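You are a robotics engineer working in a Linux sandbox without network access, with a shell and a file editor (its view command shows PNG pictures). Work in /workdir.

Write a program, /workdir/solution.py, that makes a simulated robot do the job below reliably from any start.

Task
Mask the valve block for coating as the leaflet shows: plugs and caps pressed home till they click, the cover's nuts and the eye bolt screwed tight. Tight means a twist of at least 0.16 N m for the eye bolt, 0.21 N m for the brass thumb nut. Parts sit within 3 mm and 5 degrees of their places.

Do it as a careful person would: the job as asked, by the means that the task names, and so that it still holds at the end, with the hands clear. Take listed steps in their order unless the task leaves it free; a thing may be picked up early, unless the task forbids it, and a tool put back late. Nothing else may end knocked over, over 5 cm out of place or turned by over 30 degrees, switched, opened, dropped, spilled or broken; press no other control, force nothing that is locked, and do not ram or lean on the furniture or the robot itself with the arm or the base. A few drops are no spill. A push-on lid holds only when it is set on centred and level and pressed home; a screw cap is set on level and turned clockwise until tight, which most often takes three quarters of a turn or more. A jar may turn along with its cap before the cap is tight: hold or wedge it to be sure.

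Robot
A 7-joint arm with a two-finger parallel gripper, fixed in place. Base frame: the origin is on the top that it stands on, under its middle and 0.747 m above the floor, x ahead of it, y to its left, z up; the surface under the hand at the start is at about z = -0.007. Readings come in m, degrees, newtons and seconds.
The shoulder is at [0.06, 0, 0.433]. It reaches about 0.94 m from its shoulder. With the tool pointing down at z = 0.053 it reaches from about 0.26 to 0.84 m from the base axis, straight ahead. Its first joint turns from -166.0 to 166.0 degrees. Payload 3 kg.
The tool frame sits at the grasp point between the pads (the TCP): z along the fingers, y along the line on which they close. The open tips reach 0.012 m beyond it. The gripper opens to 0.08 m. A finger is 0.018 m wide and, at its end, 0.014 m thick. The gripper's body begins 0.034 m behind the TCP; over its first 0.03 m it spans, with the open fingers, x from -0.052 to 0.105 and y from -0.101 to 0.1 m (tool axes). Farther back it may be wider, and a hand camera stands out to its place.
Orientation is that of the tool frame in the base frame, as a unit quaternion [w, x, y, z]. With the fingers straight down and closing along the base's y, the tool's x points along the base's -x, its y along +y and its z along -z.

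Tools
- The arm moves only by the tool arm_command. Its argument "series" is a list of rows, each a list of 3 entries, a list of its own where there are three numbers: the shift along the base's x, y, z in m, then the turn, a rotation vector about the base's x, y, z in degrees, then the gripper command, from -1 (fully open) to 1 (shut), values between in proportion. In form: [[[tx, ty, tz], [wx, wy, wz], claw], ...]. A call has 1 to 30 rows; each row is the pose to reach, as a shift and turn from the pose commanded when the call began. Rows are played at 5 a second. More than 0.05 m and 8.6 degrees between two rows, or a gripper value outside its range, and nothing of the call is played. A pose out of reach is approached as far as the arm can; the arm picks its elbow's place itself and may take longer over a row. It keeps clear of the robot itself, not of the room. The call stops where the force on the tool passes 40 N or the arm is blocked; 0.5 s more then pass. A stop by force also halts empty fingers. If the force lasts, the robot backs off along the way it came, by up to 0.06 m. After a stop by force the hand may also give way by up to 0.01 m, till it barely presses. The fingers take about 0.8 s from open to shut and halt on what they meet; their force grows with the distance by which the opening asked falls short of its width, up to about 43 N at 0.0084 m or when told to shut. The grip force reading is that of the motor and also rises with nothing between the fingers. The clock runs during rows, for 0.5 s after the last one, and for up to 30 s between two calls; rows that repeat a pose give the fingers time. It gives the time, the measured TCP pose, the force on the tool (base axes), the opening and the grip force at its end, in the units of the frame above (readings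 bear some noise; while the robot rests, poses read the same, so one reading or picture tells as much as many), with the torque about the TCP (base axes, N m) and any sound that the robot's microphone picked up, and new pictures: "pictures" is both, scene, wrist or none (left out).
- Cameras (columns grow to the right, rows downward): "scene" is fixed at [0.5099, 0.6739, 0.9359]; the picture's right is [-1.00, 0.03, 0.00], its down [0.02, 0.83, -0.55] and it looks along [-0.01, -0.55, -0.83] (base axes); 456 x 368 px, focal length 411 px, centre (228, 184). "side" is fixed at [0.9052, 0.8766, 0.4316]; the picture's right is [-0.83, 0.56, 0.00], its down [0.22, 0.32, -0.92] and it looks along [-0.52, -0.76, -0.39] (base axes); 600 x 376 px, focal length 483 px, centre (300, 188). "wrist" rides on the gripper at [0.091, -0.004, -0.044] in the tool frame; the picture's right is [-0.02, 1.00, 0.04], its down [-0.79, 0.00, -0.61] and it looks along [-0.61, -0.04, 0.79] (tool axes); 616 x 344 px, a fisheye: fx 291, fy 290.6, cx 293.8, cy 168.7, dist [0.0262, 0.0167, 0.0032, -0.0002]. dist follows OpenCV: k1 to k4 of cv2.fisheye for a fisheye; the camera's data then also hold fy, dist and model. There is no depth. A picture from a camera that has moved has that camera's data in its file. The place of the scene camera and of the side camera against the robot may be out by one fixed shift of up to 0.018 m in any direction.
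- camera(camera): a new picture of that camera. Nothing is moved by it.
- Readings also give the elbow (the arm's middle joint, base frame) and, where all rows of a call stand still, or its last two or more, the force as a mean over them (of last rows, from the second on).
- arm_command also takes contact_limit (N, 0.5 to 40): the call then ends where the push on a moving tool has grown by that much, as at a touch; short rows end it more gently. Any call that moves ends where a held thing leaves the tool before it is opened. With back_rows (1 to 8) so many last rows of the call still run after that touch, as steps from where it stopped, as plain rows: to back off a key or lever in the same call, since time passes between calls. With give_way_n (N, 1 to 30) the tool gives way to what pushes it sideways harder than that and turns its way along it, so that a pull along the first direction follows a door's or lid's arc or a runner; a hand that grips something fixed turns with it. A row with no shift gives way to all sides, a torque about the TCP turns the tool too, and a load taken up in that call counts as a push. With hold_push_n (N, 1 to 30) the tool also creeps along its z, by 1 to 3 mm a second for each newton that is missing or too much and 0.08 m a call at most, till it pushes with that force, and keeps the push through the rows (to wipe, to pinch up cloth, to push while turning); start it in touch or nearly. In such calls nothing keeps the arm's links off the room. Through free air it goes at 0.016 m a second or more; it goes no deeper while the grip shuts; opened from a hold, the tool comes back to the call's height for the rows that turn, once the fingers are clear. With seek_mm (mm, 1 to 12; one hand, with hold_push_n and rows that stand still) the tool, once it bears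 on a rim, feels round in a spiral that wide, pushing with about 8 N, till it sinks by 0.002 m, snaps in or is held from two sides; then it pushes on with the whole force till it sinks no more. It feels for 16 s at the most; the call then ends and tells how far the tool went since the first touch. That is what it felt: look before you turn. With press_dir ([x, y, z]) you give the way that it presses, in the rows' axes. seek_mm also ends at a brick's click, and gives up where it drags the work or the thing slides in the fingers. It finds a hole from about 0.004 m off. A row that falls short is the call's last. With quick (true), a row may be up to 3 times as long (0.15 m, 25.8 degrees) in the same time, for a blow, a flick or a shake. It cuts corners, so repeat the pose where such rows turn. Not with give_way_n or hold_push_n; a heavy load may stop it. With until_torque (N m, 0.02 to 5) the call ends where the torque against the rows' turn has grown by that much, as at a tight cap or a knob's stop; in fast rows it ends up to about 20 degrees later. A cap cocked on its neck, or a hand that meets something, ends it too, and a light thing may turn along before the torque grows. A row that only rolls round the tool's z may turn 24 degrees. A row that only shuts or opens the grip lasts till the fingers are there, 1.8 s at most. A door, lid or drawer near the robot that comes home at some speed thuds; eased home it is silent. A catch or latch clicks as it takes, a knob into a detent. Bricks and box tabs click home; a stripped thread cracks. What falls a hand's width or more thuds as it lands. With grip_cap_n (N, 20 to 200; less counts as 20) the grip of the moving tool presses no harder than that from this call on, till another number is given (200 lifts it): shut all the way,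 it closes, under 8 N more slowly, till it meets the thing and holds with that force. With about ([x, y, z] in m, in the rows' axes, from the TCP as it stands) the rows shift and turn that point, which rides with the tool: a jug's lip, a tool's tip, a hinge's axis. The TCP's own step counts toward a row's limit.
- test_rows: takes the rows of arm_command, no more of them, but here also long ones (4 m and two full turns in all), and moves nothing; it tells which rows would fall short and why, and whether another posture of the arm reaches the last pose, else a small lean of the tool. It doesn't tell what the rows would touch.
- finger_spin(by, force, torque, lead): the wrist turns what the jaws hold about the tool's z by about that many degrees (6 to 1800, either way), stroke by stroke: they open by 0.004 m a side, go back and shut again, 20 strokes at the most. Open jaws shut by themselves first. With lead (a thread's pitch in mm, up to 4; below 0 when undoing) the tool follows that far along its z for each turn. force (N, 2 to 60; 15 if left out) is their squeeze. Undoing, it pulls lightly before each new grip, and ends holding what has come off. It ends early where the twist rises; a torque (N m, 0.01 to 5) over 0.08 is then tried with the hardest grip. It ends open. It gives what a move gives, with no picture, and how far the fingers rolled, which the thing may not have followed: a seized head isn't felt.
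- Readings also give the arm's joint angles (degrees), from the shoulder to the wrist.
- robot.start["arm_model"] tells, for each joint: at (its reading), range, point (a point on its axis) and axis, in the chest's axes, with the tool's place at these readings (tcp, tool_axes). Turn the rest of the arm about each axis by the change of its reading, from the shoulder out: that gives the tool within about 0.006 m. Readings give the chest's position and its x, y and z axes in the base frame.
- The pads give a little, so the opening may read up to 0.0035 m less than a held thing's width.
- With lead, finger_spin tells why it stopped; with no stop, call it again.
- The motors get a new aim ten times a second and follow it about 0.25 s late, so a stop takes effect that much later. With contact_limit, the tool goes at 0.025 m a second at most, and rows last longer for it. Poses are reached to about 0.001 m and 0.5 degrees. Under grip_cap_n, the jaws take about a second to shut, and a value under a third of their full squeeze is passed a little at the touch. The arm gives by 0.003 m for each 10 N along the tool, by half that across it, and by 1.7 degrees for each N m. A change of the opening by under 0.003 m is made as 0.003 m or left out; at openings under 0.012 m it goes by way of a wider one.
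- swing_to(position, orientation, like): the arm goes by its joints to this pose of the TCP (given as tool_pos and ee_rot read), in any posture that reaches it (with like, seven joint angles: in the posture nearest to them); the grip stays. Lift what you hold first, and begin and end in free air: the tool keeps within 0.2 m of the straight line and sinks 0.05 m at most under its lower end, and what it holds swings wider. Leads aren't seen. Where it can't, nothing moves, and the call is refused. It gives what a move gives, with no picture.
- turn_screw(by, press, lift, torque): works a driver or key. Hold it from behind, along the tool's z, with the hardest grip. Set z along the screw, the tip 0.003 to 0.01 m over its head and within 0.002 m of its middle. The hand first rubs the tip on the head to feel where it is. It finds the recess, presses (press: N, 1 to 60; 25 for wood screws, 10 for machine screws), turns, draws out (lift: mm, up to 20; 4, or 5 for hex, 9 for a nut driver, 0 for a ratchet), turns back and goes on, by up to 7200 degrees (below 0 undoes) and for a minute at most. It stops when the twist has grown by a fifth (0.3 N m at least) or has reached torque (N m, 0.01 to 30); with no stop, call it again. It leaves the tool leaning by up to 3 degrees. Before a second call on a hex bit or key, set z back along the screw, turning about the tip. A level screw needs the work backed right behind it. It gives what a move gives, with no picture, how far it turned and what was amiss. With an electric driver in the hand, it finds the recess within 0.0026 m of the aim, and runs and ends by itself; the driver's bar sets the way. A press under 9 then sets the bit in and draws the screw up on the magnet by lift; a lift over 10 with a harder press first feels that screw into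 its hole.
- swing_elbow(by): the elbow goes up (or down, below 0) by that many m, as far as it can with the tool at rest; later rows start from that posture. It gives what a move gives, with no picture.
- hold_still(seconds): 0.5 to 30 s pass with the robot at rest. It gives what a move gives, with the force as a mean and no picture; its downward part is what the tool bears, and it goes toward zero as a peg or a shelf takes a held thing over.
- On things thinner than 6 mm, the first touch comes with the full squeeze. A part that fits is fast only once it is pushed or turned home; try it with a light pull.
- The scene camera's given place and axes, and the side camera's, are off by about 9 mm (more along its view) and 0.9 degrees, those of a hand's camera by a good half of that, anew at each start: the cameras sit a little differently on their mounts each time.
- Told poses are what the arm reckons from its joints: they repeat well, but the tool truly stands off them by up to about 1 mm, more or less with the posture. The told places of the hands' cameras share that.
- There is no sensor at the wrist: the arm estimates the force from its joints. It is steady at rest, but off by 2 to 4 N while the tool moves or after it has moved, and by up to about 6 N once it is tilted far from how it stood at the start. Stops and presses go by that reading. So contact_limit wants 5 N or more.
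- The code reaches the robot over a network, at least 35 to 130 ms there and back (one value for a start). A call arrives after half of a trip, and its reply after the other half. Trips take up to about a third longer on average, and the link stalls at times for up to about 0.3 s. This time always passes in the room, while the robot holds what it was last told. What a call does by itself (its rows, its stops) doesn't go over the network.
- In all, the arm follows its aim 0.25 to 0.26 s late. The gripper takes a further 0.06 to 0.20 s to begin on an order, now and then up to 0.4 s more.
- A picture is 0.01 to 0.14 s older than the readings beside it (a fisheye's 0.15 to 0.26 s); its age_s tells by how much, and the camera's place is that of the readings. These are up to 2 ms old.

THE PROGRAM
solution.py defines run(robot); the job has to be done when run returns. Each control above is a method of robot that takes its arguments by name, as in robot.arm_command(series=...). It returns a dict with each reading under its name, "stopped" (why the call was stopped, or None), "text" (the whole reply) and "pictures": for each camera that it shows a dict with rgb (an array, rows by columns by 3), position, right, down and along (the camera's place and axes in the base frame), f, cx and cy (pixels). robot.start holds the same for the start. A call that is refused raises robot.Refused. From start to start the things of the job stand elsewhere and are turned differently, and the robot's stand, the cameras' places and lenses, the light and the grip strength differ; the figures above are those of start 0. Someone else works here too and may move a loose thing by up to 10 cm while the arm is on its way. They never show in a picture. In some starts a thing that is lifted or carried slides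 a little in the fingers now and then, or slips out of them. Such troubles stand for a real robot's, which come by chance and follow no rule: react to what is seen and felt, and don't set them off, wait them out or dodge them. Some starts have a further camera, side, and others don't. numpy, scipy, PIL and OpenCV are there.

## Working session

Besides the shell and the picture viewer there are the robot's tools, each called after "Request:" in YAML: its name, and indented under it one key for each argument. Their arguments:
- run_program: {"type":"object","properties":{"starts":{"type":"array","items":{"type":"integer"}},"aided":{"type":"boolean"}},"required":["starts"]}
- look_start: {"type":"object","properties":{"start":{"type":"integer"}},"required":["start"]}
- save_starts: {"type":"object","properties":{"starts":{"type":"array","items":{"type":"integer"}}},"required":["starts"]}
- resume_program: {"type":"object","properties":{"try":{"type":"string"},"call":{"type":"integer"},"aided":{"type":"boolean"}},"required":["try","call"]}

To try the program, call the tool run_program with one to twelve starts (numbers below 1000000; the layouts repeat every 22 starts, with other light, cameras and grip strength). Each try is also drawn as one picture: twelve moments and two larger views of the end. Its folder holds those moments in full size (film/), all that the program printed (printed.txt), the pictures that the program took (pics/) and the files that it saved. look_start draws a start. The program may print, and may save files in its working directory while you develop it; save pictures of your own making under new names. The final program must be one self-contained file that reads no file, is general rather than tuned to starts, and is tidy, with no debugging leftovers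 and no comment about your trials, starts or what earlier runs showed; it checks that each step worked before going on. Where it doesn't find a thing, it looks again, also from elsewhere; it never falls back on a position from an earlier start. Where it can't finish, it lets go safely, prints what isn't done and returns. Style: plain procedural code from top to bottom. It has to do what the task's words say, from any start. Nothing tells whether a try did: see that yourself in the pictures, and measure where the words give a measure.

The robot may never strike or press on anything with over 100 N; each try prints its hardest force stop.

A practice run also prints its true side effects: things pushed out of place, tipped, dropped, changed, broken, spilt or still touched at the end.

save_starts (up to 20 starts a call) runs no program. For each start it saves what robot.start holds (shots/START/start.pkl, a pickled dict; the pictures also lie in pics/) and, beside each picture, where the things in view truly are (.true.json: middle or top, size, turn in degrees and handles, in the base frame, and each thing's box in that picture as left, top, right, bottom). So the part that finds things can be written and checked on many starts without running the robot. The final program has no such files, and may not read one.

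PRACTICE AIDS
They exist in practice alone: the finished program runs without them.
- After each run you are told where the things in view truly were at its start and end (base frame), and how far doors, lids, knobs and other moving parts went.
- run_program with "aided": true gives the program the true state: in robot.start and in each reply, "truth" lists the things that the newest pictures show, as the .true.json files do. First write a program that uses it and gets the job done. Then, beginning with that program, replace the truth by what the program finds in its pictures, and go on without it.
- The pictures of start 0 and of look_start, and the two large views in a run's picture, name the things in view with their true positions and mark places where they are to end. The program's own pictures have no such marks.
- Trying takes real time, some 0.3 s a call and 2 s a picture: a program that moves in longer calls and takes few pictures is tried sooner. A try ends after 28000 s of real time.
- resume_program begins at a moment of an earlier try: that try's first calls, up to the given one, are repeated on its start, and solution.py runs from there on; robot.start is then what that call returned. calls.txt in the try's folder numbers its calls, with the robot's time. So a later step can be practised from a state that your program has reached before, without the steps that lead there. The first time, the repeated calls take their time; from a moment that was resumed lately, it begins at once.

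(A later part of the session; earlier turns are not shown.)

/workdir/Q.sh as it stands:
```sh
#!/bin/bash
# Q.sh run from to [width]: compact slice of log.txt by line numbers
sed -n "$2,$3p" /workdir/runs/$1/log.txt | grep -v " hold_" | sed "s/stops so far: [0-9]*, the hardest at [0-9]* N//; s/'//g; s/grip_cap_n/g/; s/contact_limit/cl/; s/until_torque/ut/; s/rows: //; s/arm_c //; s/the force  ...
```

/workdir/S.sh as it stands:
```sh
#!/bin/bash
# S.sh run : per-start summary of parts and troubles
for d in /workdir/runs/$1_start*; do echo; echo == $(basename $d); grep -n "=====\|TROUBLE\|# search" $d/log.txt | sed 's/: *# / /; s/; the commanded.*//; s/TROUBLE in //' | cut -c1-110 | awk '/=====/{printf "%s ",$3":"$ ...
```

Request:
run_program:
  starts: [110,116,118,119,120,121]

```text
start 110: the program ran to its end; ended at 1810 s after 1117 calls; force stops 0; side effects: none; picture: runs/044_start110/film.png
truly, at the start (base frame, m): flange cover middle [0.372, 0.278, -0.001], turned -148.0 degrees; red masking plug middle [0.263, 0.058, 0.006], turned -105.0 degrees; red masking plug middle [0.301, 0.184, 0.006], turned -90.0 degrees; blue masking plug middle [0.396, -0.001, 0.002], turned -71.0 degrees; blue masking plug middle [0.535, -0.034, 0.002], turned 147.0 degrees; blue masking plug middle [0.257, -0.032, 0.002], turned 137.0 degrees; green masking plug middle [0.401, -0.2, 0.001], turned -160.0 degrees; green masking plug middle [0.237, -0.189, 0.0], turned -33.0 degrees; yellow stud cap middle [0.352, -0.276, 0.001], turned -134.0 degrees; yellow stud cap middle [0.814, 0.333, 0.001], turned 55.0 degrees; yellow stud cap middle [0.497, 0.243, 0.001], turned 54.0 degrees; yellow stud cap middle [0.478, 0.362, 0.001], turned 35.0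 degrees; brass thumb nut middle [0.381, 0.076, 0.002], turned 30.0 degrees; brass thumb nut middle [0.197, -0.25, 0.002], turned 51.0 degrees; eye bolt middle [0.473, -0.091, 0.001], turned 8.0 degrees; valve block middle [0.551, 0.147, 0.027], turned -120.0 degrees
truly, at the end (base frame, m): flange cover middle [0.598, 0.23, 0.043], turned -120.0 degrees; red masking plug middle [0.495, 0.05, 0.037], turned -7.0 degrees; red masking plug middle [0.527, 0.106, 0.037], turned 15.0 degrees; blue masking plug middle [0.478, 0.097, 0.037], turned 110.0 degrees; blue masking plug middle [0.544, 0.135, 0.037], turned -11.0 degrees; blue masking plug middle [0.561, 0.087, 0.037], turned -91.0 degrees; green masking plug middle [0.494, 0.126, 0.037], turned -122.0 degrees; green masking plug middle [0.511, 0.078, 0.037], turned -97.0 degrees; yellow stud cap middle [0.46, 0.07, 0.044], turned -115.0 degrees; yellow stud cap middle [0.53, 0.029, 0.044], turned -149.0 degrees; yellow stud cap middle [0.579, 0.115, 0.044], turned -153.0 degrees; yellow stud cap middle [0.509, 0.155, 0.044], turned -136.0 degrees; brass thumb nut middle [0.629, 0.213, 0.058], turned 129.0 degrees; brass thumb nut middle [0.569, 0.247, 0.058], turned -53.0 degrees; eye bolt middle [0.568, 0.17, 0.045], turned -18.0 degrees; valve block middle [0.551, 0.147, 0.027], turned -120.0 degrees

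start 116: the program ran to its end; ended at 2160 s after 1446 calls; force stops 2, the hardest at 40 N; side effects: none; picture: runs/044_start116/film.png
truly, at the start (base frame, m): flange cover middle [0.25, 0.398, 0.004], turned 4.0 degrees; red masking plug middle [0.63, -0.409, 0.01], turned -100.0 degrees; red masking plug middle [0.841, -0.267, 0.01], turned -37.0 degrees; blue masking plug middle [0.455, -0.256, 0.007], turned 173.0 degrees; blue masking plug middle [0.684, -0.296, 0.007], turned 132.0 degrees; blue masking plug middle [0.591, -0.336, 0.007], turned -123.0 degrees; green masking plug middle [0.751, -0.122, 0.005], turned -30.0 degrees; green masking plug middle [0.599, -0.248, 0.005], turned 107.0 degrees; yellow stud cap middle [0.714, -0.394, 0.005], turned 57.0 degrees; yellow stud cap middle [0.413, -0.133, 0.005], turned 8.0 degrees; yellow stud cap middle [0.407, -0.079, 0.005], turned 83.0 degrees; yellow stud cap middle [0.47, -0.179, 0.005], turned -90.0 degrees; brass thumb nut middle [0.347, -0.042, 0.006], turned -80.0 degrees; brass thumb nut middle [0.868, -0.181, 0.006], turned -81.0 degrees; eye bolt middle [0.755, -0.354, 0.005], turned -93.0 degrees; valve block middle [0.499, 0.004, 0.031], turned -41.0 degrees
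truly, at the end (base frame, m): flange cover middle [0.415, 0.053, 0.046], turned -39.0 degrees; red masking plug middle [0.523, -0.034, 0.04], turned -27.0 degrees; red masking plug middle [0.572, -0.075, 0.04], turned 23.0 degrees; blue masking plug middle [0.498, -0.014, 0.04], turned 69.0 degrees; blue masking plug middle [0.547, -0.005, 0.04], turned -12.0 degrees; blue masking plug middle [0.524, -0.084, 0.04], turned -46.0 degrees; green masking plug middle [0.548, -0.055, 0.04], turned -44.0 degrees; green masking plug middle [0.499, -0.064, 0.04], turned -38.0 degrees; yellow stud cap middle [0.473, -0.045, 0.049], turned -171.0 degrees; yellow stud cap middle [0.523, 0.016, 0.048], turned 0.0 degrees; yellow stud cap middle [0.597, -0.044, 0.048], turned -123.0 degrees; yellow stud cap middle [0.547, -0.105, 0.048], turned -41.0 degrees; brass thumb nut middle [0.437, 0.08, 0.061], turned -73.0 degrees; brass thumb nut middle [0.394, 0.027, 0.061], turned 48.0 degrees; eye bolt middle [0.469, 0.015, 0.049], turned 135.0 degrees; plug holder middle [0.707, -0.227, 0.008], turned -42.0 degrees
Trying again, since the green is not seen to stand in its place.
Trying again, since the green is not seen to stand in its place.
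Trying again, since the cap does not go onto its stud.
Trying again, since the cap does not go onto its stud.
Trying again, since a swing ended short: the held thing left the tool; the commanded pose is now the measured one.
Trying again, since a swing ended short: the held thing left the tool; the commanded pose is now the measured one.
Trying again, since the fingers get no hold to turn the eye bolt.
Stopped, since no eye bolt is to be found that can be fitted. Not fitted: eye bolt.

start 118: the program ran to its end; ended at 1740 s after 1054 calls; force stops 0; side effects: none; picture: runs/044_start118/film.png
truly, at the start (base frame, m): flange cover middle [0.03, 0.369, -0.002], turned -22.0 degrees; red masking plug middle [0.644, 0.083, 0.004], turned -4.0 degrees; red masking plug middle [0.58, -0.013, 0.004], turned 91.0 degrees; blue masking plug middle [0.735, 0.094, 0.0], turned -77.0 degrees; blue masking plug middle [0.795, 0.098, 0.0], turned -79.0 degrees; blue masking plug middle [0.776, 0.195, 0.0], turned 136.0 degrees; green masking plug middle [0.49, 0.082, -0.001], turned -58.0 degrees; green masking plug middle [0.356, 0.374, -0.001], turned -34.0 degrees; yellow stud cap middle [0.267, 0.133, -0.001], turned -128.0 degrees; yellow stud cap middle [0.421, 0.043, -0.001], turned 69.0 degrees; yellow stud cap middle [0.159, 0.201, -0.001], turned 153.0 degrees; yellow stud cap middle [0.263, 0.022, -0.001], turned 165.0 degrees; brass thumb nut middle [0.389, 0.014, 0.0], turned 143.0 degrees; brass thumb nut middle [0.421, 0.156, 0.0], turned -178.0 degrees; eye bolt middle [0.778, 0.039, -0.001], turned -64.0 degrees; valve block middle [0.387, 0.264, 0.024], turned -15.0 degrees
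truly, at the end (base frame, m): flange cover middle [0.296, 0.287, 0.039], turned -15.0 degrees; red masking plug middle [0.49, 0.236, 0.034], turned 84.0 degrees; red masking plug middle [0.429, 0.252, 0.034], turned 5.0 degrees; blue masking plug middle [0.398, 0.26, 0.034], turned 86.0 degrees; blue masking plug middle [0.438, 0.288, 0.034], turned 5.0 degrees; blue masking plug middle [0.45, 0.208, 0.034], turned -93.0 degrees; green masking plug middle [0.459, 0.244, 0.034], turned 142.0 degrees; green masking plug middle [0.419, 0.216, 0.034], turned -25.0 degrees; yellow stud cap middle [0.408, 0.298, 0.041], turned -161.0 degrees; yellow stud cap middle [0.388, 0.222, 0.041], turned -44.0 degrees; yellow stud cap middle [0.48, 0.198, 0.041], turned -12.0 degrees; yellow stud cap middle [0.499, 0.274, 0.041], turned 155.0 degrees; brass thumb nut middle [0.304, 0.319, 0.054], turned -18.0 degrees; brass thumb nut middle [0.287, 0.254, 0.054], turned -47.0 degrees; eye bolt middle [0.36, 0.274, 0.042], turned -177.0 degrees; valve block middle [0.386, 0.263, 0.024], turned -15.0 degrees
Trying again, since a swing ended short: the held thing left the tool; the commanded pose is now the measured one.

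start 119: the program ran to its end; ended at 1705 s after 1070 calls; force stops 0; side effects: none; picture: runs/044_start119/film.png
truly, at the start (base frame, m): flange cover middle [0.031, 0.327, 0.003], turned -58.0 degrees; red masking plug middle [0.351, 0.025, 0.009], turned 173.0 degrees; red masking plug middle [0.829, 0.062, 0.009], turned -55.0 degrees; blue masking plug middle [0.731, -0.007, 0.006], turned -92.0 degrees; blue masking plug middle [0.643, 0.242, 0.006], turned -43.0 degrees; blue masking plug middle [0.54, 0.022, 0.006], turned 58.0 degrees; green masking plug middle [0.641, -0.022, 0.004], turned -152.0 degrees; green masking plug middle [0.478, 0.091, 0.004], turned 141.0 degrees; yellow stud cap middle [0.27, 0.087, 0.004], turned -136.0 degrees; yellow stud cap middle [0.199, 0.199, 0.004], turned 88.0 degrees; yellow stud cap middle [0.553, -0.082, 0.004], turned -48.0 degrees; yellow stud cap middle [0.198, 0.299, 0.004], turned 22.0 degrees; brass thumb nut middle [0.85, 0.218, 0.005], turned -16.0 degrees; brass thumb nut middle [0.788, 0.027, 0.005], turned 41.0 degrees; eye bolt middle [0.609, 0.103, 0.004], turned -143.0 degrees; valve block middle [0.368, 0.246, 0.03], turned -3.0 degrees
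truly, at the end (base frame, m): flange cover middle [0.273, 0.248, 0.045], turned -2.0 degrees; red masking plug middle [0.476, 0.241, 0.039], turned -62.0 degrees; red masking plug middle [0.412, 0.243, 0.039], turned -6.0 degrees; blue masking plug middle [0.443, 0.204, 0.039], turned -10.0 degrees; blue masking plug middle [0.38, 0.244, 0.039], turned 107.0 degrees; blue masking plug middle [0.413, 0.281, 0.039], turned -81.0 degrees; green masking plug middle [0.444, 0.242, 0.039], turned -13.0 degrees; green masking plug middle [0.411, 0.205, 0.039], turned -22.0 degrees; yellow stud cap middle [0.382, 0.284, 0.047], turned 157.0 degrees; yellow stud cap middle [0.379, 0.205, 0.048], turned 82.0 degrees; yellow stud cap middle [0.474, 0.201, 0.047], turned -139.0 degrees; yellow stud cap middle [0.477, 0.28, 0.047], turned 178.0 degrees; brass thumb nut middle [0.274, 0.282, 0.06], turned 37.0 degrees; brass thumb nut middle [0.272, 0.215, 0.06], turned 19.0 degrees; eye bolt middle [0.339, 0.25, 0.048], turned 169.0 degrees; valve block middle [0.367, 0.245, 0.03], turned -2.0 degrees
Trying again, since no cap is to be made out where one was seen.
Trying again, since the hand could not rise: stopped in row 1: the held thing left the tool; the commanded pose is now the measured one.

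start 120: the program ran to its end; ended at 1650 s after 1062 calls; force stops 4, the hardest at 40 N; side effects: none; picture: runs/044_start120/film.png
truly, at the start (base frame, m): flange cover middle [0.269, 0.604, 0.0], turned 22.0 degrees; red masking plug middle [0.32, -0.105, 0.006], turned 14.0 degrees; red masking plug middle [0.171, 0.131, 0.006], turned 147.0 degrees; blue masking plug middle [0.42, -0.032, 0.003], turned 96.0 degrees; blue masking plug middle [0.232, 0.314, 0.003], turned 73.0 degrees; blue masking plug middle [0.236, -0.104, 0.003], turned 29.0 degrees; green masking plug middle [0.188, 0.328, 0.001], turned -129.0 degrees; green masking plug middle [0.223, -0.032, 0.001], turned 27.0 degrees; yellow stud cap middle [0.252, 0.171, 0.001], turned -164.0 degrees; yellow stud cap middle [0.249, 0.414, 0.001], turned 166.0 degrees; yellow stud cap middle [0.484, 0.54, 0.001], turned 175.0 degrees; yellow stud cap middle [0.176, 0.198, 0.001], turned 82.0 degrees; brass thumb nut middle [0.561, 0.591, 0.002], turned -155.0 degrees; brass thumb nut middle [0.163, -0.036, 0.002], turned -92.0 degrees; eye bolt middle [0.448, 0.057, 0.001], turned 166.0 degrees
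truly, at the end (base frame, m): flange cover middle [0.432, 0.44, 0.042], turned 77.0 degrees; red masking plug middle [0.386, 0.243, 0.036], turned -5.0 degrees; red masking plug middle [0.4, 0.305, 0.036], turned 6.0 degrees; blue masking plug middle [0.437, 0.296, 0.036], turned -74.0 degrees; blue masking plug middle [0.408, 0.336, 0.036], turned 28.0 degrees; blue masking plug middle [0.356, 0.282, 0.036], turned 117.0 degrees; green masking plug middle [0.393, 0.274, 0.036], turned -105.0 degrees; green masking plug middle [0.364, 0.313, 0.036], turned -82.0 degrees; yellow stud cap middle [0.369, 0.345, 0.044], turned -139.0 degrees; yellow stud cap middle [0.446, 0.327, 0.044], turned -167.0 degrees; yellow stud cap middle [0.347, 0.252, 0.044], turned -41.0 degrees; yellow stud cap middle [0.424, 0.234, 0.044], turned 98.0 degrees; brass thumb nut middle [0.399, 0.448, 0.057], turned -157.0 degrees; brass thumb nut middle [0.163, -0.036, 0.002], turned -92.0 degrees; eye bolt middle [0.448, 0.057, 0.001], turned 166.0 degrees; valve block middle [0.411, 0.349, 0.027], turned -103.0 degrees
Trying again, since the robot refused swing_to: it found no way there; nothing moved.
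Trying again, since the robot refused swing_to: it found no way there; nothing moved.
Trying again, since the robot refused swing_to: it found no way there; nothing moved.
Trying again, since the robot refused swing_to: it found no way there; nothing moved.
Trying again, since the robot refused swing_to: it found no way there; nothing moved.
Trying again, since the robot refused swing_to: it found no way there; nothing moved.
Trying again, since the robot refused swing_to: it found no way there; nothing moved.
Trying again, since the robot refused swing_to: it found no way there; nothing moved.
Trying again, since the robot refused swing_to: it found no way there; nothing moved.
Trying again, since the robot refused swing_to: it found no way there; nothing moved.
Stopped, since no try with a nut has worked. Not fitted: nut, eye bolt.

start 121: the program ran to its end; ended at 1851 s after 1152 calls; force stops 0; side effects: none; picture: runs/044_start121/film.png
truly, at the start (base frame, m): flange cover middle [-0.006, 0.559, 0.002], turned -80.0 degrees; red masking plug middle [0.495, 0.121, 0.008], turned -167.0 degrees; red masking plug middle [0.407, 0.068, 0.008], turned -111.0 degrees; blue masking plug middle [0.808, 0.205, 0.005], turned 39.0 degrees; blue masking plug middle [0.604, 0.21, 0.005], turned 26.0 degrees; blue masking plug middle [0.848, 0.018, 0.005], turned -44.0 degrees; green masking plug middle [0.66, 0.222, 0.003], turned 77.0 degrees; green masking plug middle [0.595, -0.011, 0.003], turned -34.0 degrees; yellow stud cap middle [0.847, 0.178, 0.004], turned 147.0 degrees; yellow stud cap middle [0.359, 0.117, 0.004], turned 0.0 degrees; yellow stud cap middle [0.414, 0.322, 0.004], turned -17.0 degrees; yellow stud cap middle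 [0.731, 0.338, 0.004], turned 9.0 degrees; brass thumb nut middle [0.596, 0.057, 0.005], turned 127.0 degrees; brass thumb nut middle [0.206, 0.279, 0.005], turned 19.0 degrees; eye bolt middle [0.74, -0.042, 0.004], turned 122.0 degrees; valve block middle [0.431, 0.232, 0.029], turned -12.0 degrees
truly, at the end (base frame, m): flange cover middle [0.331, 0.241, 0.044], turned -10.0 degrees; red masking plug middle [0.466, 0.218, 0.038], turned 40.0 degrees; red masking plug middle [0.528, 0.207, 0.038], turned 50.0 degrees; blue masking plug middle [0.491, 0.176, 0.038], turned -111.0 degrees; blue masking plug middle [0.435, 0.224, 0.038], turned 83.0 degrees; blue masking plug middle [0.473, 0.255, 0.038], turned 61.0 degrees; green masking plug middle [0.46, 0.182, 0.038], turned 104.0 degrees; green masking plug middle [0.497, 0.213, 0.038], turned 82.0 degrees; yellow stud cap middle [0.521, 0.169, 0.046], turned 82.0 degrees; yellow stud cap middle [0.428, 0.185, 0.046], turned -111.0 degrees; yellow stud cap middle [0.535, 0.245, 0.046], turned -78.0 degrees; brass thumb nut middle [0.325, 0.209, 0.058], turned 30.0 degrees; brass thumb nut middle [0.337, 0.275, 0.058], turned -99.0 degrees; eye bolt middle [0.411, 0.231, 0.041], turned -60.0 degrees
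Trying again, since the green is not seen to stand in its place.
Trying again, since a swing ended short: the held thing left the tool; the commanded pose is now the measured one.
Trying again, since the cover does not go into its place.
Trying again, since a move ended short: stopped in row 8: the force on the tool changed by as much as was asked; the commanded pose now lies on the row's line, as far along as the tool got.
Trying again, since the fingers get no hold to turn the eye bolt.
Stopped, since no eye bolt is to be found that can be fitted. Not fitted: eye bolt.
```

```bash
cd /workdir; cat /tmp/P2.txt; bash S.sh 044
```

```text
0 r0.57 res re bls bls bls grs grs caT14 casT8 casT8 caT8 co nu298 nu298 ey298 48
1 r0.45 res re blR78 bls bls grs gr caT8 caT8 caT8 caT12 co nu298 nu298 eyR79298 39
2 r0.49 res re blR15 bls bl grs grs casT8 caT8 caR90T8 caT8 co nu298 nus298 eys298 38
3 r0.37 res reR60 bls bls blR29 grs grR74 caT14 casT8 casT8 ca!SHIFT[ 0.16 -0.08 -0.  ]! co nu298 nus298 ey!PLACE298 46
4 r0.38 re re bl bl bl gr grs caR90T8 caT14 casT8 ca!SHIFT[0.16 0.22 0.  ]! co nu298 nu120 ey298 32
5 r0.42 res re bl bls bls grs gr casT8 caT14 caR15T8 caT8 co nu298 nu308 eys298 45
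6 r0.50 re reR80 bl bl bls grs gr caT8 caT12 caT12 caT8 co nu298 nu298 ey298 31
7 r0.54 res res bls blR15 bls grs grs caT14 caT14 casT8 casT12 co nu298 nu298 eys298 36
8 r0.47 res res blR15 bls bls grs grs caT14 casT8 caR59T8 casT8 co nu298 nu298 eys298 39
9 r0.44 re res bls bls bls gr grs caT8 casT8 casT8 caR15T8 cos nu298 nu298 eyR29298 50
10 r0.54 res reR72 bls bls blR15 gr grR84 casT8 caT12 caT14 caR15T8 co nu298 nus298 ey298 49
11 r0.49 res re bls blR15 bls grR15 gr casT8 caT14 caR90T8 casT8 co nu298 nu298 ey298 54
12 r0.56 re re bl bls bl grR86 gr caT14 caR90T8 caT8 casT8 co!SHIFT[0.85 0.28 0.  ]! nu298 nu298 eys298 32
13 r0.49 res res bls blR12 bls grs grs casT8 casT8 caT8 caT14 co nu298 nu298 eyR16298 33
14 r0.54 res res bl bls bls grs gr casT8 casT8 caT14 casT8 co nu298 nu298 eys298 31
15 r0.47 re res bl bls bls grs gr caT8 casT8 casT8 casT8 co nu298 nu298 eys298 32
16 r0.36 res res bls bls bls grs grs caR90T8 casT8 caT8 casT8 co!SEAT! nu!SEAT!!SCREW nu!SCREW eys298 43
17 r0.50 re res bl bl bl grs grR14 caT8 casT8 caT8 casT8 co nu298 nu298 eys298 34
18 r0.47 res re bls bls bls grs grs caR90T8 casT8 caT14 caT12 co nu298 nu298 ey298 35
19 r0.43 res reR15 bls bls bl grs grR15 casT8 casT8 caR90T8 casT8 co nu298 nu298 ey298 53
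20 r0.56 re res bl bl blss grs gr casT8 caR90T8 casT8 caT12 co nu298 nus298 eys298 47
21 r0.50 res res bls bls bls gr grs casT8 caR90T8 casT8 casT8 coR15 nu298 nu298 eyR79298 45

== 044_start110
red:44 red:99 blue:134 blue:213 blue:268 green:322 green:358 cap:416 cap:502 
  L443 inspect no cap is to be made out where one was seen | cap:591 cap:663 cover:724 nut:744 nut:847 eye:953 
== 044_start116
red:42 red:76 blue:132 blue:187 blue:238 green:311 green:346 
  L298 inspect no green is to be made out where one was seen | +
  L344 check_standing the green is not seen to stand in its place | +cap:455 
  L458 set_in the cap does not go onto its stud | cap:619 +cap:759 cap:809 cover:866 nut:887 
  L861 set_in a swing ended short: the held thing left the tool | nut:1009 eye:1104 +
  L1260 wind the fingers get no hold to turn the eye bolt | 
  L1272 inspect no eye bolt is to be made out where one was seen | +
  L1311 search | ++
  L1378 find_part no eye bolt is to be found that can be fitted | 
== 044_start118
red:43 red:94 blue:129 blue:182 blue:238 green:290 
  L255 set_in a swing ended short: the held thing left the tool | green:365 cap:397 cap:464 cap:531 cap:597 cover:678 nut:698 nut:802 eye:900 
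== 044_start119
red:42 red:77 blue:114 blue:168 blue:220 green:273 green:325 cap:378 cap:464 cap:544 
  L516 inspect no cap is to be made out where one was seen | 
  L532 pick the hand could not rise: stopped in row 1: the held thing left the tool | cap:681 cover:759 nut:780 nut:870 eye:964 
== 044_start120
red:42 red:95 blue:156 blue:215 blue:272 green:334 green:370 cap:433 cap:495 cap:562 cap:649 cover:709 nut:733 nut:850 
  L877 pick the robot refused swing_to: it found no way there; nothing moved | +++++++++
== 044_start121
red:44 red:79 blue:139 blue:189 blue:247 green:303 
  L296 check_standing the green is not seen to stand in its place | green:373 
  L329 lay_down a swing ended short: the held thing left the tool | cap:428 cap:483 cap:563 cap:660 cover:718 
  L647 set_in the cover does not go into its place | nut:767 nut:857 eye:942 
  L896 screw_home a move ended short: stopped in row 8: the force on the tool changed by as much as was asked | 
  L905 wind the fingers get no hold to turn the eye bolt | 
  L911 inspect no eye bolt is to be made out where one was seen | +
  L931 search | ++
  L966 find_part no eye bolt is to be found that can be fitted | 
```

```bash
cd /workdir && bash Q.sh 044_start116 1222 1262 170
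```

```text
1249 1925.1 {(8 [.0 .0 -.0] 180.0 -.05)} [.4788 .0258 .0715] F [.4 .9 -1.1] M .0 o .0418 .1 
1250 1927.5 {g: 20 (2 [0 0 0] .0 1.0)} [.4787 .0258 .0713] F [-1.2 1.5 -1.4] M .04 o .007 19.8 
1251 1929.6 {ut: .35 (8 [.0 .0 -.6] 180.0 1.0)} [.4778 .025 .0709] F [-1.3 -2.2 .7] M .08 o .007 19.7 
1252 1931.3 {g: 200 (2 [0 0 0] .0 -.05)} [.4778 .025 .0708] F [1.1 1.4 -.8] M .02 o .0422 .0 
1253 1933.5 {(8 [.0 .0 .6] 180.0 -.05)} [.4787 .0258 .0714] F [1.8 .5 .3] M .04 o .0422 .1 
1254 1935.9 {g: 20 (2 [0 0 0] .0 1.0)} [.4787 .0259 .0713] F [1.0 .3 -.4] M .04 o .007 25.4 
1255 1938.0 {ut: .35 (8 [.0 .0 -.6] 176.8 1.0)} [.4781 .0251 .0705] F [-2.8 -1.3 .0] M -.04 o .007 25.8 
1256 1939.3 {g: 200 (2 [0 0 0] .0 -.05)} [.4784 .0254 .0705] F [.7 1.1 .0] M .03 o .0422 .0 
1257 1940.1 {(1 [.0 .0 .6] .0 -.05)} [.4786 .0257 .0717] F [1.0 1.1 -.2] M .0 o .0422 .1 
1258 1942.4 {g: 20 (2 [0 0 0] .0 1.0)} [.4785 .0256 .0715] F [.3 .5 -.3] M .0 o .007 26.6 
1259 1943.2 {ut: .35 (1 [.0 .0 -.0] 11.8 1.0)} [.4785 .0256 .0714] F [-.1 .3 -.8] M -.04 o .007 26.0 
1260 1944.5 {g: 200 (2 [0 0 0] .0 -.05)} [.4785 .0256 .0714] F [-.4 .6 -.9] M .0 o .0422 .2 
1261 1945.2 {(1 [.0 .0 .0] .0 -.05)} [.4785 .0256 .0714] F [-.2 .7 -.9] M .0 o .0422 .1 
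1262 1947.4 {(8 [.0 .0 -.0] 180.0 -.05)} [.4783 .026 .0719] F [1.7 .6 -1.8] M .06 o .0422 .1 
1263 1949.7 {g: 20 (2 [0 0 0] .0 1.0)} [.4787 .0259 .0718] F [1.3 .0 -.7] M .1 o .007 24.1 
1264 1951.3 {ut: .35 (8 [.0 .0 -.6] 169.7 1.0)} [.4793 .0246 .0719] F [-.1 -1.7 .1] M .31 o .0081 10.1  stopped in row 5: the torque grew by the amount asked
1265 1952.6 {g: 200 (2 [0 0 0] .0 -.05)} [.4792 .0248 .0718] F [1.5 .1 -.1] M .11 o .0422 .0 
# wind 2201 sweep 298 stop
1266 1953.3 {(1 [-.7 .9 -.5] .1 -.05)} [.4778 .0258 .0707] F [1.0 -.3 -.1] M .14 o .0422 .1 
1267 1955.7 {g: 20 (2 [0 0 0] .0 1.0)} [.4778 .0259 .0706] F [.8 -.7 .2] M .48 o .0081 20.6 
1268 1957.2 {ut: .35 (3 [.0 .0 -.2] 60.0 1.0)} [.4791 .032 .0728] F [.1 12.9 6.2] M .35 o .0192 16.9 
1269 1959.4 {g: 200 (2 [0 0 0] .0 -.05)} [.478 .0347 .0736] F [1.4 .7 .2] M .12 o .0422 .1 
1270 1960.1 {(1 [.0 .0 .2] .1 -.05)} [.4777 .0254 .071] F [.1 .8 .0] M .1 o .0422 .0 
1271 1961.9 {g: 20 (2 [0 0 0] .0 1.0)} [.4793 .0251 .0722] F [1.1 -1.0 3.8] M .22 o .0259 17.9 
1272 1963.3 {ut: .35 (2 [.0 .0 -.2] 43.4 1.0)} [.4799 .0237 .0751] F [3.8 -4.1 9.4] M -.06 o .0241 18.6 
1273 1965.1 {g: 200 (2 [0 0 0] .0 -.05)} [.48 .0236 .0755] F [.0 -.3 -.5] M .09 o .0422 .2 
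1274 1965.8 {(1 [.0 .0 .2] .1 -.05)} [.4773 .0261 .0709] F [-.1 -.2 .7] M .02 o .0422 .1 
1275 1968.0 {(8 [.0 .0 -.0] 180.0 -.05)} [.4782 .0258 .0715] F [.6 1.3 .0] M -.01 o .0422 .0 
1276 1969.7 {g: 20 (2 [0 0 0] .0 1.0)} [.4793 .0238 .0727] F [2.0 -4.0 2.9] M -.11 o .0263 17.0 
1277 1971.5 {ut: .35 (8 [.0 .0 -.6] 169.7 1.0)} [.4767 .0254 .0705] F [.1 -.1 .3] M .31 o .01 18.5  stopped in row 5: the held thing left the tool
1278 1972.7 {g: 200 (2 [0 0 0] .0 -.05)} [.4767 .0254 .0705] F [.8 .1 -.1] M .02 o .0422 .1 
1279 1973.4 {(1 [1.9 .1 .9] .8 -.05)} [.4787 .0255 .0715] F [-1.0 .7 -.5] M -.03 o .0422 .1 
1280 1975.8 {g: 20 (2 [0 0 0] .0 1.0)} [.4772 .0249 .0715] F [-2.3 -2.4 1.2] M .27 o .01 17.1 
1281 1978.7 {ut: .35 (5 [.0 .0 -.3] 93.3 1.0)} [.4799 .0263 .072] F [.5 1.3 -.2] M .11 o .0 24.4  stopped in row 5: the held thing left the tool
1282 1980.1 {g: 200 (2 [0 0 0] .0 -.05)} [.48 .0262 .0719] F [1.4 .7 .4] M .11 o .0425 .1 
1283 1980.8 {(1 [-1.3 -.8 -.6] .5 -.05)} [.4792 .0252 .0719] F [.2 .7 -.3] M .09 o .0425 .0 
1284 1982.9 {(8 [.0 .0 -.0] 180.0 -.05)} [.4788 .0256 .0713] F [.7 .5 -.2] M -.02 o .0425 .1 
1285 1985.3 {g: 20 (2 [0 0 0] .0 1.0)} [.4797 .0261 .0716] F [3.2 1.1 1.7] M .04 o .0 1.0 
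# TROUBLE in wind the fingers get no hold to turn the eye bolt
1286 1986.4 {(3 [.0 .0 33.0] .0 1.0)} [.4779 .0251 .104] F [1.0 .0 -.7] M -.07 o .0 .3 
1287 1987.5 swing {q: [34 28 -24 139 47 15 -60] dq: 1 err: .3} [.5386 .0289 .1344] F [-.1 1.0 .0] M -.1 o .0 .2 
```

```bash
cd /workdir && bash Q.sh 044_start121 868 906 170; tail -22 runs/044_start110/log.txt | cut -c1-200
```

```text
959 1606.0 {(4 [.0 .0 40.0] .0 -.02)} [.514 .0664 .0499] F [.8 -1.3 -1.6] M .07 o .0406 .2
960 1607.8 swing {q: [2 38 2 118 10 42 15] dq: 0 err: .2} [.5659 .0516 .0886] F [.2 -2.2 .5] M -.04 o .0406 .0
# likeliest 1 eye bolt .77 tilt 101 [.507 .069 .004]
963 1612.1 swing {q: [4 38 2 122 12 39 -75] dq: 1 err: .4} [.5434 .0596 .0782] F [.6 -1.3 .9] M .18 o .0406 .2
964 1615.1 swing {q: [5 37 1 126 14 36 -166] dq: 2 err: .6} [.5207 .064 .0691] F [1.8 -2.3 .2] M .05 o .0406 .1
# likeliest 2 eye bolt .71 tilt 101 [.507 .07 .004]
967 1617.8 {g: 200 (2 [0 0 0] .0 -.21)} [.5207 .064 .069] F [1.8 -2.3 .2] M .06 o .0486 .0
968 1619.0 swing {q: [5 37 1 118 12 40 -165] dq: 1 err: .4} [.5807 .0709 .0989] F [-.5 -2.5 .3] M .12 o .0486 .1
969 1622.0 swing {q: [2 44 1 111 17 56 -76] dq: 0 err: .3} [.5484 .0641 .0684] F [1.3 -1.6 1.0] M .16 o .0486 .1
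970 1624.8 swing {q: [0 51 0 104 21 71 12] dq: 0 err: .6} [.5165 .0648 .052] F [3.0 -2.3 -.1] M .11 o .0486 .1
# refit .72 [ .4 -.4 -.5]
973 1628.5 {cl: 10 (9 [.3 -.4 -40.0] .5 -.21)} [.5169 .064 .0115] F [1.5 -1.5 1.0] M .14 o .0486 .1
974 1630.3 {g: 20 (2 [0 0 0] .0 1.0)} [.517 .064 .0116] F [1.4 -1.3 1.2] M .15 o .0312 19.2
975 1631.7 {(4 [.0 .0 40.0] .0 1.0)} [.5172 .0643 .0522] F [2.1 -.7 -1.0] M .27 o .0312 19.1
976 1635.2 swing {q: [15 42 4 108 8 80 -84] dq: 1 err: .3} [.4667 .169 .1275] F [2.4 -1.8 1.3] M -.09 o .0312 19.2
977 1638.3 swing {q: [30 32 7 112 -6 90 -179] dq: 2 err: .2} [.4032 .2401 .2025] F [1.0 -1.7 3.1] M -.14 o .0312 18.8
978 1639.5 swing {q: [30 45 7 108 -7 81 -178] dq: 3 err: .4} [.4035 .2403 .1027] F [.6 -1.8 4.4] M -.08 o .0312 19.6
979 1641.3 {cl: 10 (6 [.0 .0 -28.7] .0 1.0)} [.4034 .2403 .0739] F [-.4 -2.4 4.1] M -.06 o .0312 19.6
980 1643.3 {cl: 8 (6 [.0 .0 -11.3] .0 1.0)} [.4034 .2401 .0655] F [.6 -2.3 5.4] M -.18 o .0312 19.3 stopped in row 6: touch
981 1654.5 {hold_push_n: 8 seek_mm: 4 press_dir: [0 0 -1] (5 [0 0 0] .0 1.0)} [.4049 .2429 .0585] F [.5 -2.6 4.5] M .0 o .0084 .0 the tool went since the first touch: [.0
982 1655.7 {cl: 8 (3 [.0 .0 4.2] .0 1.0)} [.4053 .2433 .0628] F [-.4 -2.5 3.2] M .04 o .0074 22.2
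983 1656.9 {g: 200 (2 [0 0 0] .0 .59)} [.4053 .2432 .0627] F [-.4 -2.5 3.7] M .04 o .0164 .1
984 1658.3 {(4 [.0 .0 40.0] .0 .59)} [.4048 .243 .1022] F [.0 -1.8 3.8] M .03 o .0164 .1
# set_in None
985 1661.6 swing {q: [29 22 4 144 -10 11 -89] dq: 1 err: .5} [.4474 .2642 .1402] F [.4 -1.3 -1.5] M .03 o .0164 .0
986 1662.6 swing {q: [30 24 2 151 -12 6 -88] dq: 3 err: .9} [.3951 .2335 .1092] F [.4 -1.0 -.3] M .12 o .0164 .0
987 1663.8 {g: 200 (2 [0 0 0] .0 -.04)} [.3957 .2341 .1099] F [.0 -1.6 -.2] M .06 o .0414 .0
988 1666.3 {cl: 10 (8 [.0 .0 -40.0] .0 -.04)} [.396 .2337 .0743] F [.4 -1.4 1.3] M .13 o .0414 .1 stopped in row 8: touch
# TROUBLE in screw_home a move ended short: stopped in row 8: touch
989 1667.5 {(3 [.0 .0 28.9] .0 -.04)} [.3956 .2336 .1033] F [-.7 -1.2 .2] M .04 o .0414 .0
990 1668.7 swing {q: [28 24 4 143 -12 10 -87] dq: 0 err: .7} [.4468 .264 .1336] F [-.2 -2.5 .3] M .11 o .0414 .0
991 1671.0 swing {q: [30 24 8 126 -23 48 -24] dq: 0 err: .2} [.4626 .2861 .1773] F [.1 -1.5 1.1] M -.07 o .0414 .0
# block_by_holes 3 [-.06 -.22] .05
994 1674.5 swing {q: [17 24 11 149 -34 8 -71] dq: 1 err: .8} [.3951 .2336 .1104] F [.4 -1.4 .2] M .12 o .0414 .0
995 1675.6 {g: 200 (2 [0 0 0] .0 -.04)} [.3953 .2335 .1102] F [.5 -1.8 .3] M .11 o .0414 .2
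996 1677.8 {cl: 10 (8 [.0 .0 -40.0] .0 -.04)} [.3956 .2337 .07] F [-.8 -1.0 .9] M .06 o .0414 .1
997 1680.2 {g: 20 (2 [0 0 0] .0 1.0)} [.3952 .2339 .0698] F [-.8 -.9 .9] M .07 o .0 2.3
# TROUBLE in wind the fingers get no hold to turn the eye bolt
998 1681.6 {(3 [.0 .0 33.4] .0 1.0)} [.3954 .2329 .1037] F [.0 -1.4 -1.1] M .05 o .0 2.2
1098 1780.0 arm_c {'rows': (1, [0.0, 0.0, 0.1], 0.0, -0.07)} [0.5684, 0.1697, 0.0682] F [0.2, -0.7, 0.4] M -0.06 o 0.0423 0.1
1099 1782.2 arm_c {'rows': (8, [0.0, 0.0, -0.0], 180.0, -0.07)} [0.5685, 0.1699, 0.0685] F [-0.7, 0.3, 0.5] M -0.13 o 0.0423 0.0
1100 1784.4 arm_c {'grip_cap_n': 20, 'rows': (2, [0, 0, 0], 0.0, 1.0)} [0.5683, 0.1698, 0.0683] F [0.1, -0.8, 1.4] M -0.15 o 0.0071 23.7
1101 1787.3 arm_c {'until_torque': 0.35, 'rows': (8, [0.0, 0.0, -0.6], 165.3, 1.0)} [0.5679, 0.1691, 0.0678] F [0.6, 1.6, 0.1] M -0.04 o 0.0071 24.0
1102 1788.7 arm_c {'grip_cap_n': 200, 'rows': (2, [0, 0, 0], 0.0, -0.07)} [0.5686, 0.1699, 0.0677] F [-0.4, 0.5, 1.5] M -0.09 o 0.0432 0.1
1103 1789.4 arm_c {'rows': (1, [0.0, 0.0, 0.6], 0.0, -0.07)} [0.5685, 0.1699, 0.0688] F [0.7, 0.6, 1.0] M -0.12 o 0.0432 0.0
1104 1791.6 arm_c {'grip_cap_n': 20, 'rows': (2, [0, 0, 0], 0.0, 1.0)} [0.5683, 0.17, 0.0687] F [0.8, 0.8, 0.9] M -0.12 o 0.0071 23.3
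1105 1792.3 arm_c {'until_torque': 0.35, 'rows': (1, [0.0, 0.0, -0.1], 14.6, 1.0)} [0.5685, 0.1699, 0.0686] F [-0.1, 0.8, 1.1] M -0.15 o 0.0071 23.6
1106 1793.7 arm_c {'grip_cap_n': 200, 'rows': (2, [0, 0, 0], 0.0, -0.07)} [0.5685, 0.1698, 0.0686] F [-0.2, 0.6, 1.2] M -0.12 o 0.0432 0.1
1107 1794.4 arm_c {'rows': (1, [0.0, 0.0, 0.1], 0.0, -0.07)} [0.5685, 0.1698, 0.0686] F [-0.2, 0.6, 1.0] M -0.12 o 0.0432 0.1
1108 1796.6 arm_c {'rows': (8, [0.0, 0.0, -0.0], 180.0, -0.07)} [0.5684, 0.1697, 0.0686] F [-1.0, 0.5, 1.3] M -0.09 o 0.0432 0.1
1109 1798.7 arm_c {'grip_cap_n': 20, 'rows': (2, [0, 0, 0], 0.0, 1.0)} [0.5681, 0.1695, 0.0685] F [-1.1, 1.8, -0.1] M -0.02 o 0.0071 24.1
1110 1800.3 arm_c {'until_torque': 0.35, 'rows': (8, [0.0, 0.0, -0.6], 166.3, 1.0)} [0.5695, 0.1689, 0.0689] F [3.4, 0.5, 2.1] M 0.26 o 0.0087 14.0 stopped in row 5: the torque grew by the amount aske
1111 1801.6 arm_c {'grip_cap_n': 200, 'rows': (2, [0, 0, 0], 0.0, -0.07)} [0.5687, 0.1694, 0.0686] F [-0.3, 0.1, -0.2] M 0.01 o 0.0427 0.1
   # wind 2384 sweep 298 stop
1112 1802.4 arm_c {'rows': (1, [-1.1, 0.7, -0.4], 0.2, -0.07)} [0.5674, 0.1702, 0.0674] F [1.6, -0.9, 2.0] M -0.13 o 0.0427 0.1
1113 1804.5 arm_c {'grip_cap_n': 20, 'rows': (2, [0, 0, 0], 0.0, 1.0)} [0.5671, 0.1699, 0.068] F [1.0, 0.6, -0.1] M 0.13 o 0.0087 19.6
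1114 1805.5 arm_c {'until_torque': 0.35, 'rows': (3, [0.0, 0.0, -0.2], 60.0, 1.0)} [0.5642, 0.1715, 0.0682] F [-4.7, 2.9, 3.0] M 0.18 o 0.0121 13.7 stopped in row 3: the torque grew by the amount aske
1115 1807.2 arm_c {'grip_cap_n': 200, 'rows': (2, [0, 0, 0], 0.0, -0.07)} [0.5642, 0.1715, 0.0682] F [0.6, -0.2, 1.0] M -0.03 o 0.0428 0.1
   # wind 2397 sweep 298 stop
1116 1808.6 arm_c {'rows': (4, [0.0, 0.0, 40.0], 0.0, -0.07)} [0.5659, 0.1703, 0.108] F [-1.4, 1.0, -0.2] M -0.04 o 0.0428 0.3
1117 1810.0 arm_c {'rows': (4, [0.0, 0.0, 40.0], 0.0, -0.07)} [0.5659, 0.1701, 0.1481] F [-0.7, -0.1, 1.2] M 0.01 o 0.0428 0.0
```

```bash
cd /workdir && for s in 110 116 118 119 120 121; do echo $s $(grep cap_slide runs/044_start$s/log.txt | awk '{printf "%s(%s) ",$3,$NF}'); grep -c seek_mm runs/044_start$s/log.txt; done; bash Q.sh 044_start121 630 650 200; bash Q.sh 044_start121 280 296 200
```

```text
110 -0.5(483) 1.5(487) 0.0(572) 3.0(576) -1.0(641) 1.5(645) 0.0(705) 1.5(709)
2
116 -0.5(527) 3.5(531) 0.5(601) 1.0(605) -2.0(670) 3.5(674) 1.0(741) 0.5(745) 1.0(790) 2.0(794) 0.0(844) 4.0(848)
3
118 0.0(446) 0.5(450) 0.0(513) 0.0(517) 0.0(579) 0.5(583) 0.0(659) 0.0(663)
0
119 -0.5(442) 2.0(446) -0.5(526) 0.5(530) -0.5(662) 2.0(666) 0.5(741) 0.5(745)
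0
120 -0.5(473) 0.5(477) 0.0(540) 1.0(544) 0.0(630) 1.0(634) -1.0(690) 0.0(694)
2
121 0.5(465) 0.5(469) 0.5(545) 3.0(549) 0.0(638) 0.5(642) 0.5(700) 0.0(704)
3
719 1158.5 swing {q: [77 22 12 131 40 24 72] dq: 2 err: .1} [.0536 .5414 .19] F [1.4 -1.7 .1] M .08 o .0 24.0
720 1159.5 swing {q: [79 30 11 128 41 21 70] dq: 1 err: .6} [.0538 .5408 .1402] F [.5 -1.0 2.1] M .14 o .0 24.1
# likeliest 1 cover .98 tilt 0 [-.007 .559 .002]
# by_its_holes [.5 .1]
723 1162.5 {g: 200 (2 [0 0 0] .0 -.45)} [.0537 .5411 .1401] F [.7 -1.4 2.0] M .14 o .0582 .1
724 1164.2 swing {q: [99 45 -2 118 4 18 84] dq: 0 err: 1.1} [-.0069 .5584 .0503] F [-.1 -.4 .7] M .1 o .0582 .1
# refit .97 [1.7 .2 .1]
# by_its_holes [-.5  0. ]
727 1167.9 {cl: 10 (9 [-.5 .0 -40.0] .0 -.45)} [-.0066 .559 .01] F [-.7 -1.6 1.5] M .05 o .0582 .0
728 1169.6 {g: 200 (2 [0 0 0] .0 1.0)} [-.0067 .5589 .0101] F [-1.0 -1.6 1.4] M .05 o .0386 32.6
729 1171.0 {(4 [.0 .0 40.0] .0 1.0)} [-.0069 .5581 .0502] F [.2 -1.3 -.7] M .08 o .0386 32.5
730 1175.0 swing {q: [42 14 0 160 2 4 -38] dq: 1 err: .7} [.341 .2505 .1424] F [.4 -.3 -.6] M -.03 o .0382 30.9
731 1176.1 swing {q: [42 25 0 155 2 -1 -37] dq: 2 err: .7} [.3415 .2509 .0915] F [.1 -1.3 .8] M .1 o .0382 30.8
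732 1177.2 {cl: 10 (2 [.0 .0 -7.9] .0 1.0)} [.341 .2502 .0843] F [.1 -1.5 1.3] M .09 o .0382 31.3
733 1181.0 {cl: 8 (17 [.0 .0 -32.1] .0 1.0)} [.3405 .2505 .0592] F [.0 -1.2 .7] M .22 o .0382 31.1 stopped in row 16: touch
734 1197.4 {hold_push_n: 8 seek_mm: 4 press_dir: [0 0 -1] (5 [0 0 0] .0 1.0)} [.3349 .2442 .0563] F [.7 .2 9.0] M -.09 o .0394 33.1 the tool went since the first touch: [-.0058 -.0065 -.0028]
735 1198.5 {cl: 8 (3 [.0 .0 -4.4] .0 1.0)} [.3346 .2441 .0563] F [2.5 -.3 .8] M -.04 o .0416 33.2 stopped in row 2: touch
# TROUBLE in set_in the cover does not go into its place
736 1200.1 {(4 [.0 .0 46.9] .0 1.0)} [.3327 .2433 .1027] F [.4 -1.1 -1.2] M -.02 o .0416 33.4
737 1202.9 swing {q: [76 28 1 143 -4 8 -28] dq: 2 err: .4} [.1544 .4463 .1007] F [1.7 -1.4 .2] M .08 o .0416 33.1
738 1204.7 swing {q: [77 37 0 138 -5 4 -28] dq: 2 err: .6} [.1538 .4467 .0504] F [.8 -1.2 .9] M .16 o .0416 32.8
333 548.0 swing {q: [76 49 8 107 -23 67 -5] dq: 0 err: .5} [.1521 .4524 .0518] F [-2.1 -.8 3.6] M .13 o .0268 .1
# refit .97 [0.  .2 .5]
336 551.8 {cl: 10 (9 [-.1 .2 -40.0] .5 .34)} [.1519 .4529 .0118] F [-3.0 -1.4 4.3] M .19 o .0268 .1
337 553.6 {g: 20 (2 [0 0 0] .0 1.0)} [.1521 .4529 .0118] F [-3.0 -1.2 4.3] M .19 o .0096 20.5
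338 555.0 {(4 [.0 .0 40.0] .0 1.0)} [.1518 .4531 .0519] F [-2.1 -.8 3.0] M .06 o .0096 20.3
339 558.1 swing {q: [61 18 -1 141 -36 109 -24] dq: 0 err: .4} [.2887 .1323 .2984] F [-1.8 -1.4 4.8] M .24 o .0096 20.0
340 560.9 swing {q: [42 36 6 117 -35 98 -108] dq: 1 err: .4} [.3902 .1999 .1969] F [-2.6 -2.3 5.2] M .25 o .0096 21.2
341 563.6 swing {q: [25 54 14 93 -35 88 -191] dq: 1 err: .6} [.5097 .2255 .094] F [-1.4 -1.7 5.7] M .2 o .0096 20.3
342 565.3 {cl: 10 (5 [.0 .0 -23.4] .0 1.0)} [.5096 .2251 .0713] F [-1.1 -1.7 6.4] M .13 o .0096 19.8
343 567.7 {cl: 8 (9 [.0 .0 -16.6] .0 1.0)} [.5095 .2257 .0547] F [-1.7 -1.1 5.7] M .14 o .01 20.8
344 569.0 {g: 200 (2 [0 0 0] .0 .53)} [.5096 .2257 .0546] F [-1.8 -1.1 5.7] M .15 o .0188 .0
345 570.4 {(4 [.0 .0 40.0] .0 .53)} [.5092 .2253 .0943] F [-1.5 -1.8 5.0] M .0 o .0188 .0
# set_in None
346 573.0 swing {q: [19 30 6 115 -7 25 -149] dq: 2 err: .7} [.6348 .2705 .2063] F [-.5 -1.4 .6] M -.01 o .0188 .0
347 574.4 swing {q: [19 31 5 135 -11 14 -146] dq: 5 err: .6} [.5051 .2158 .1056] F [.1 -1.1 1.7] M .12 o .0188 .1
348 575.6 {g: 200 (2 [0 0 0] .0 1.0)} [.5053 .2158 .1056] F [.2 -1.1 1.7] M .12 o .0 26.1
# TROUBLE in check_standing the green is not seen to stand in its place
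```

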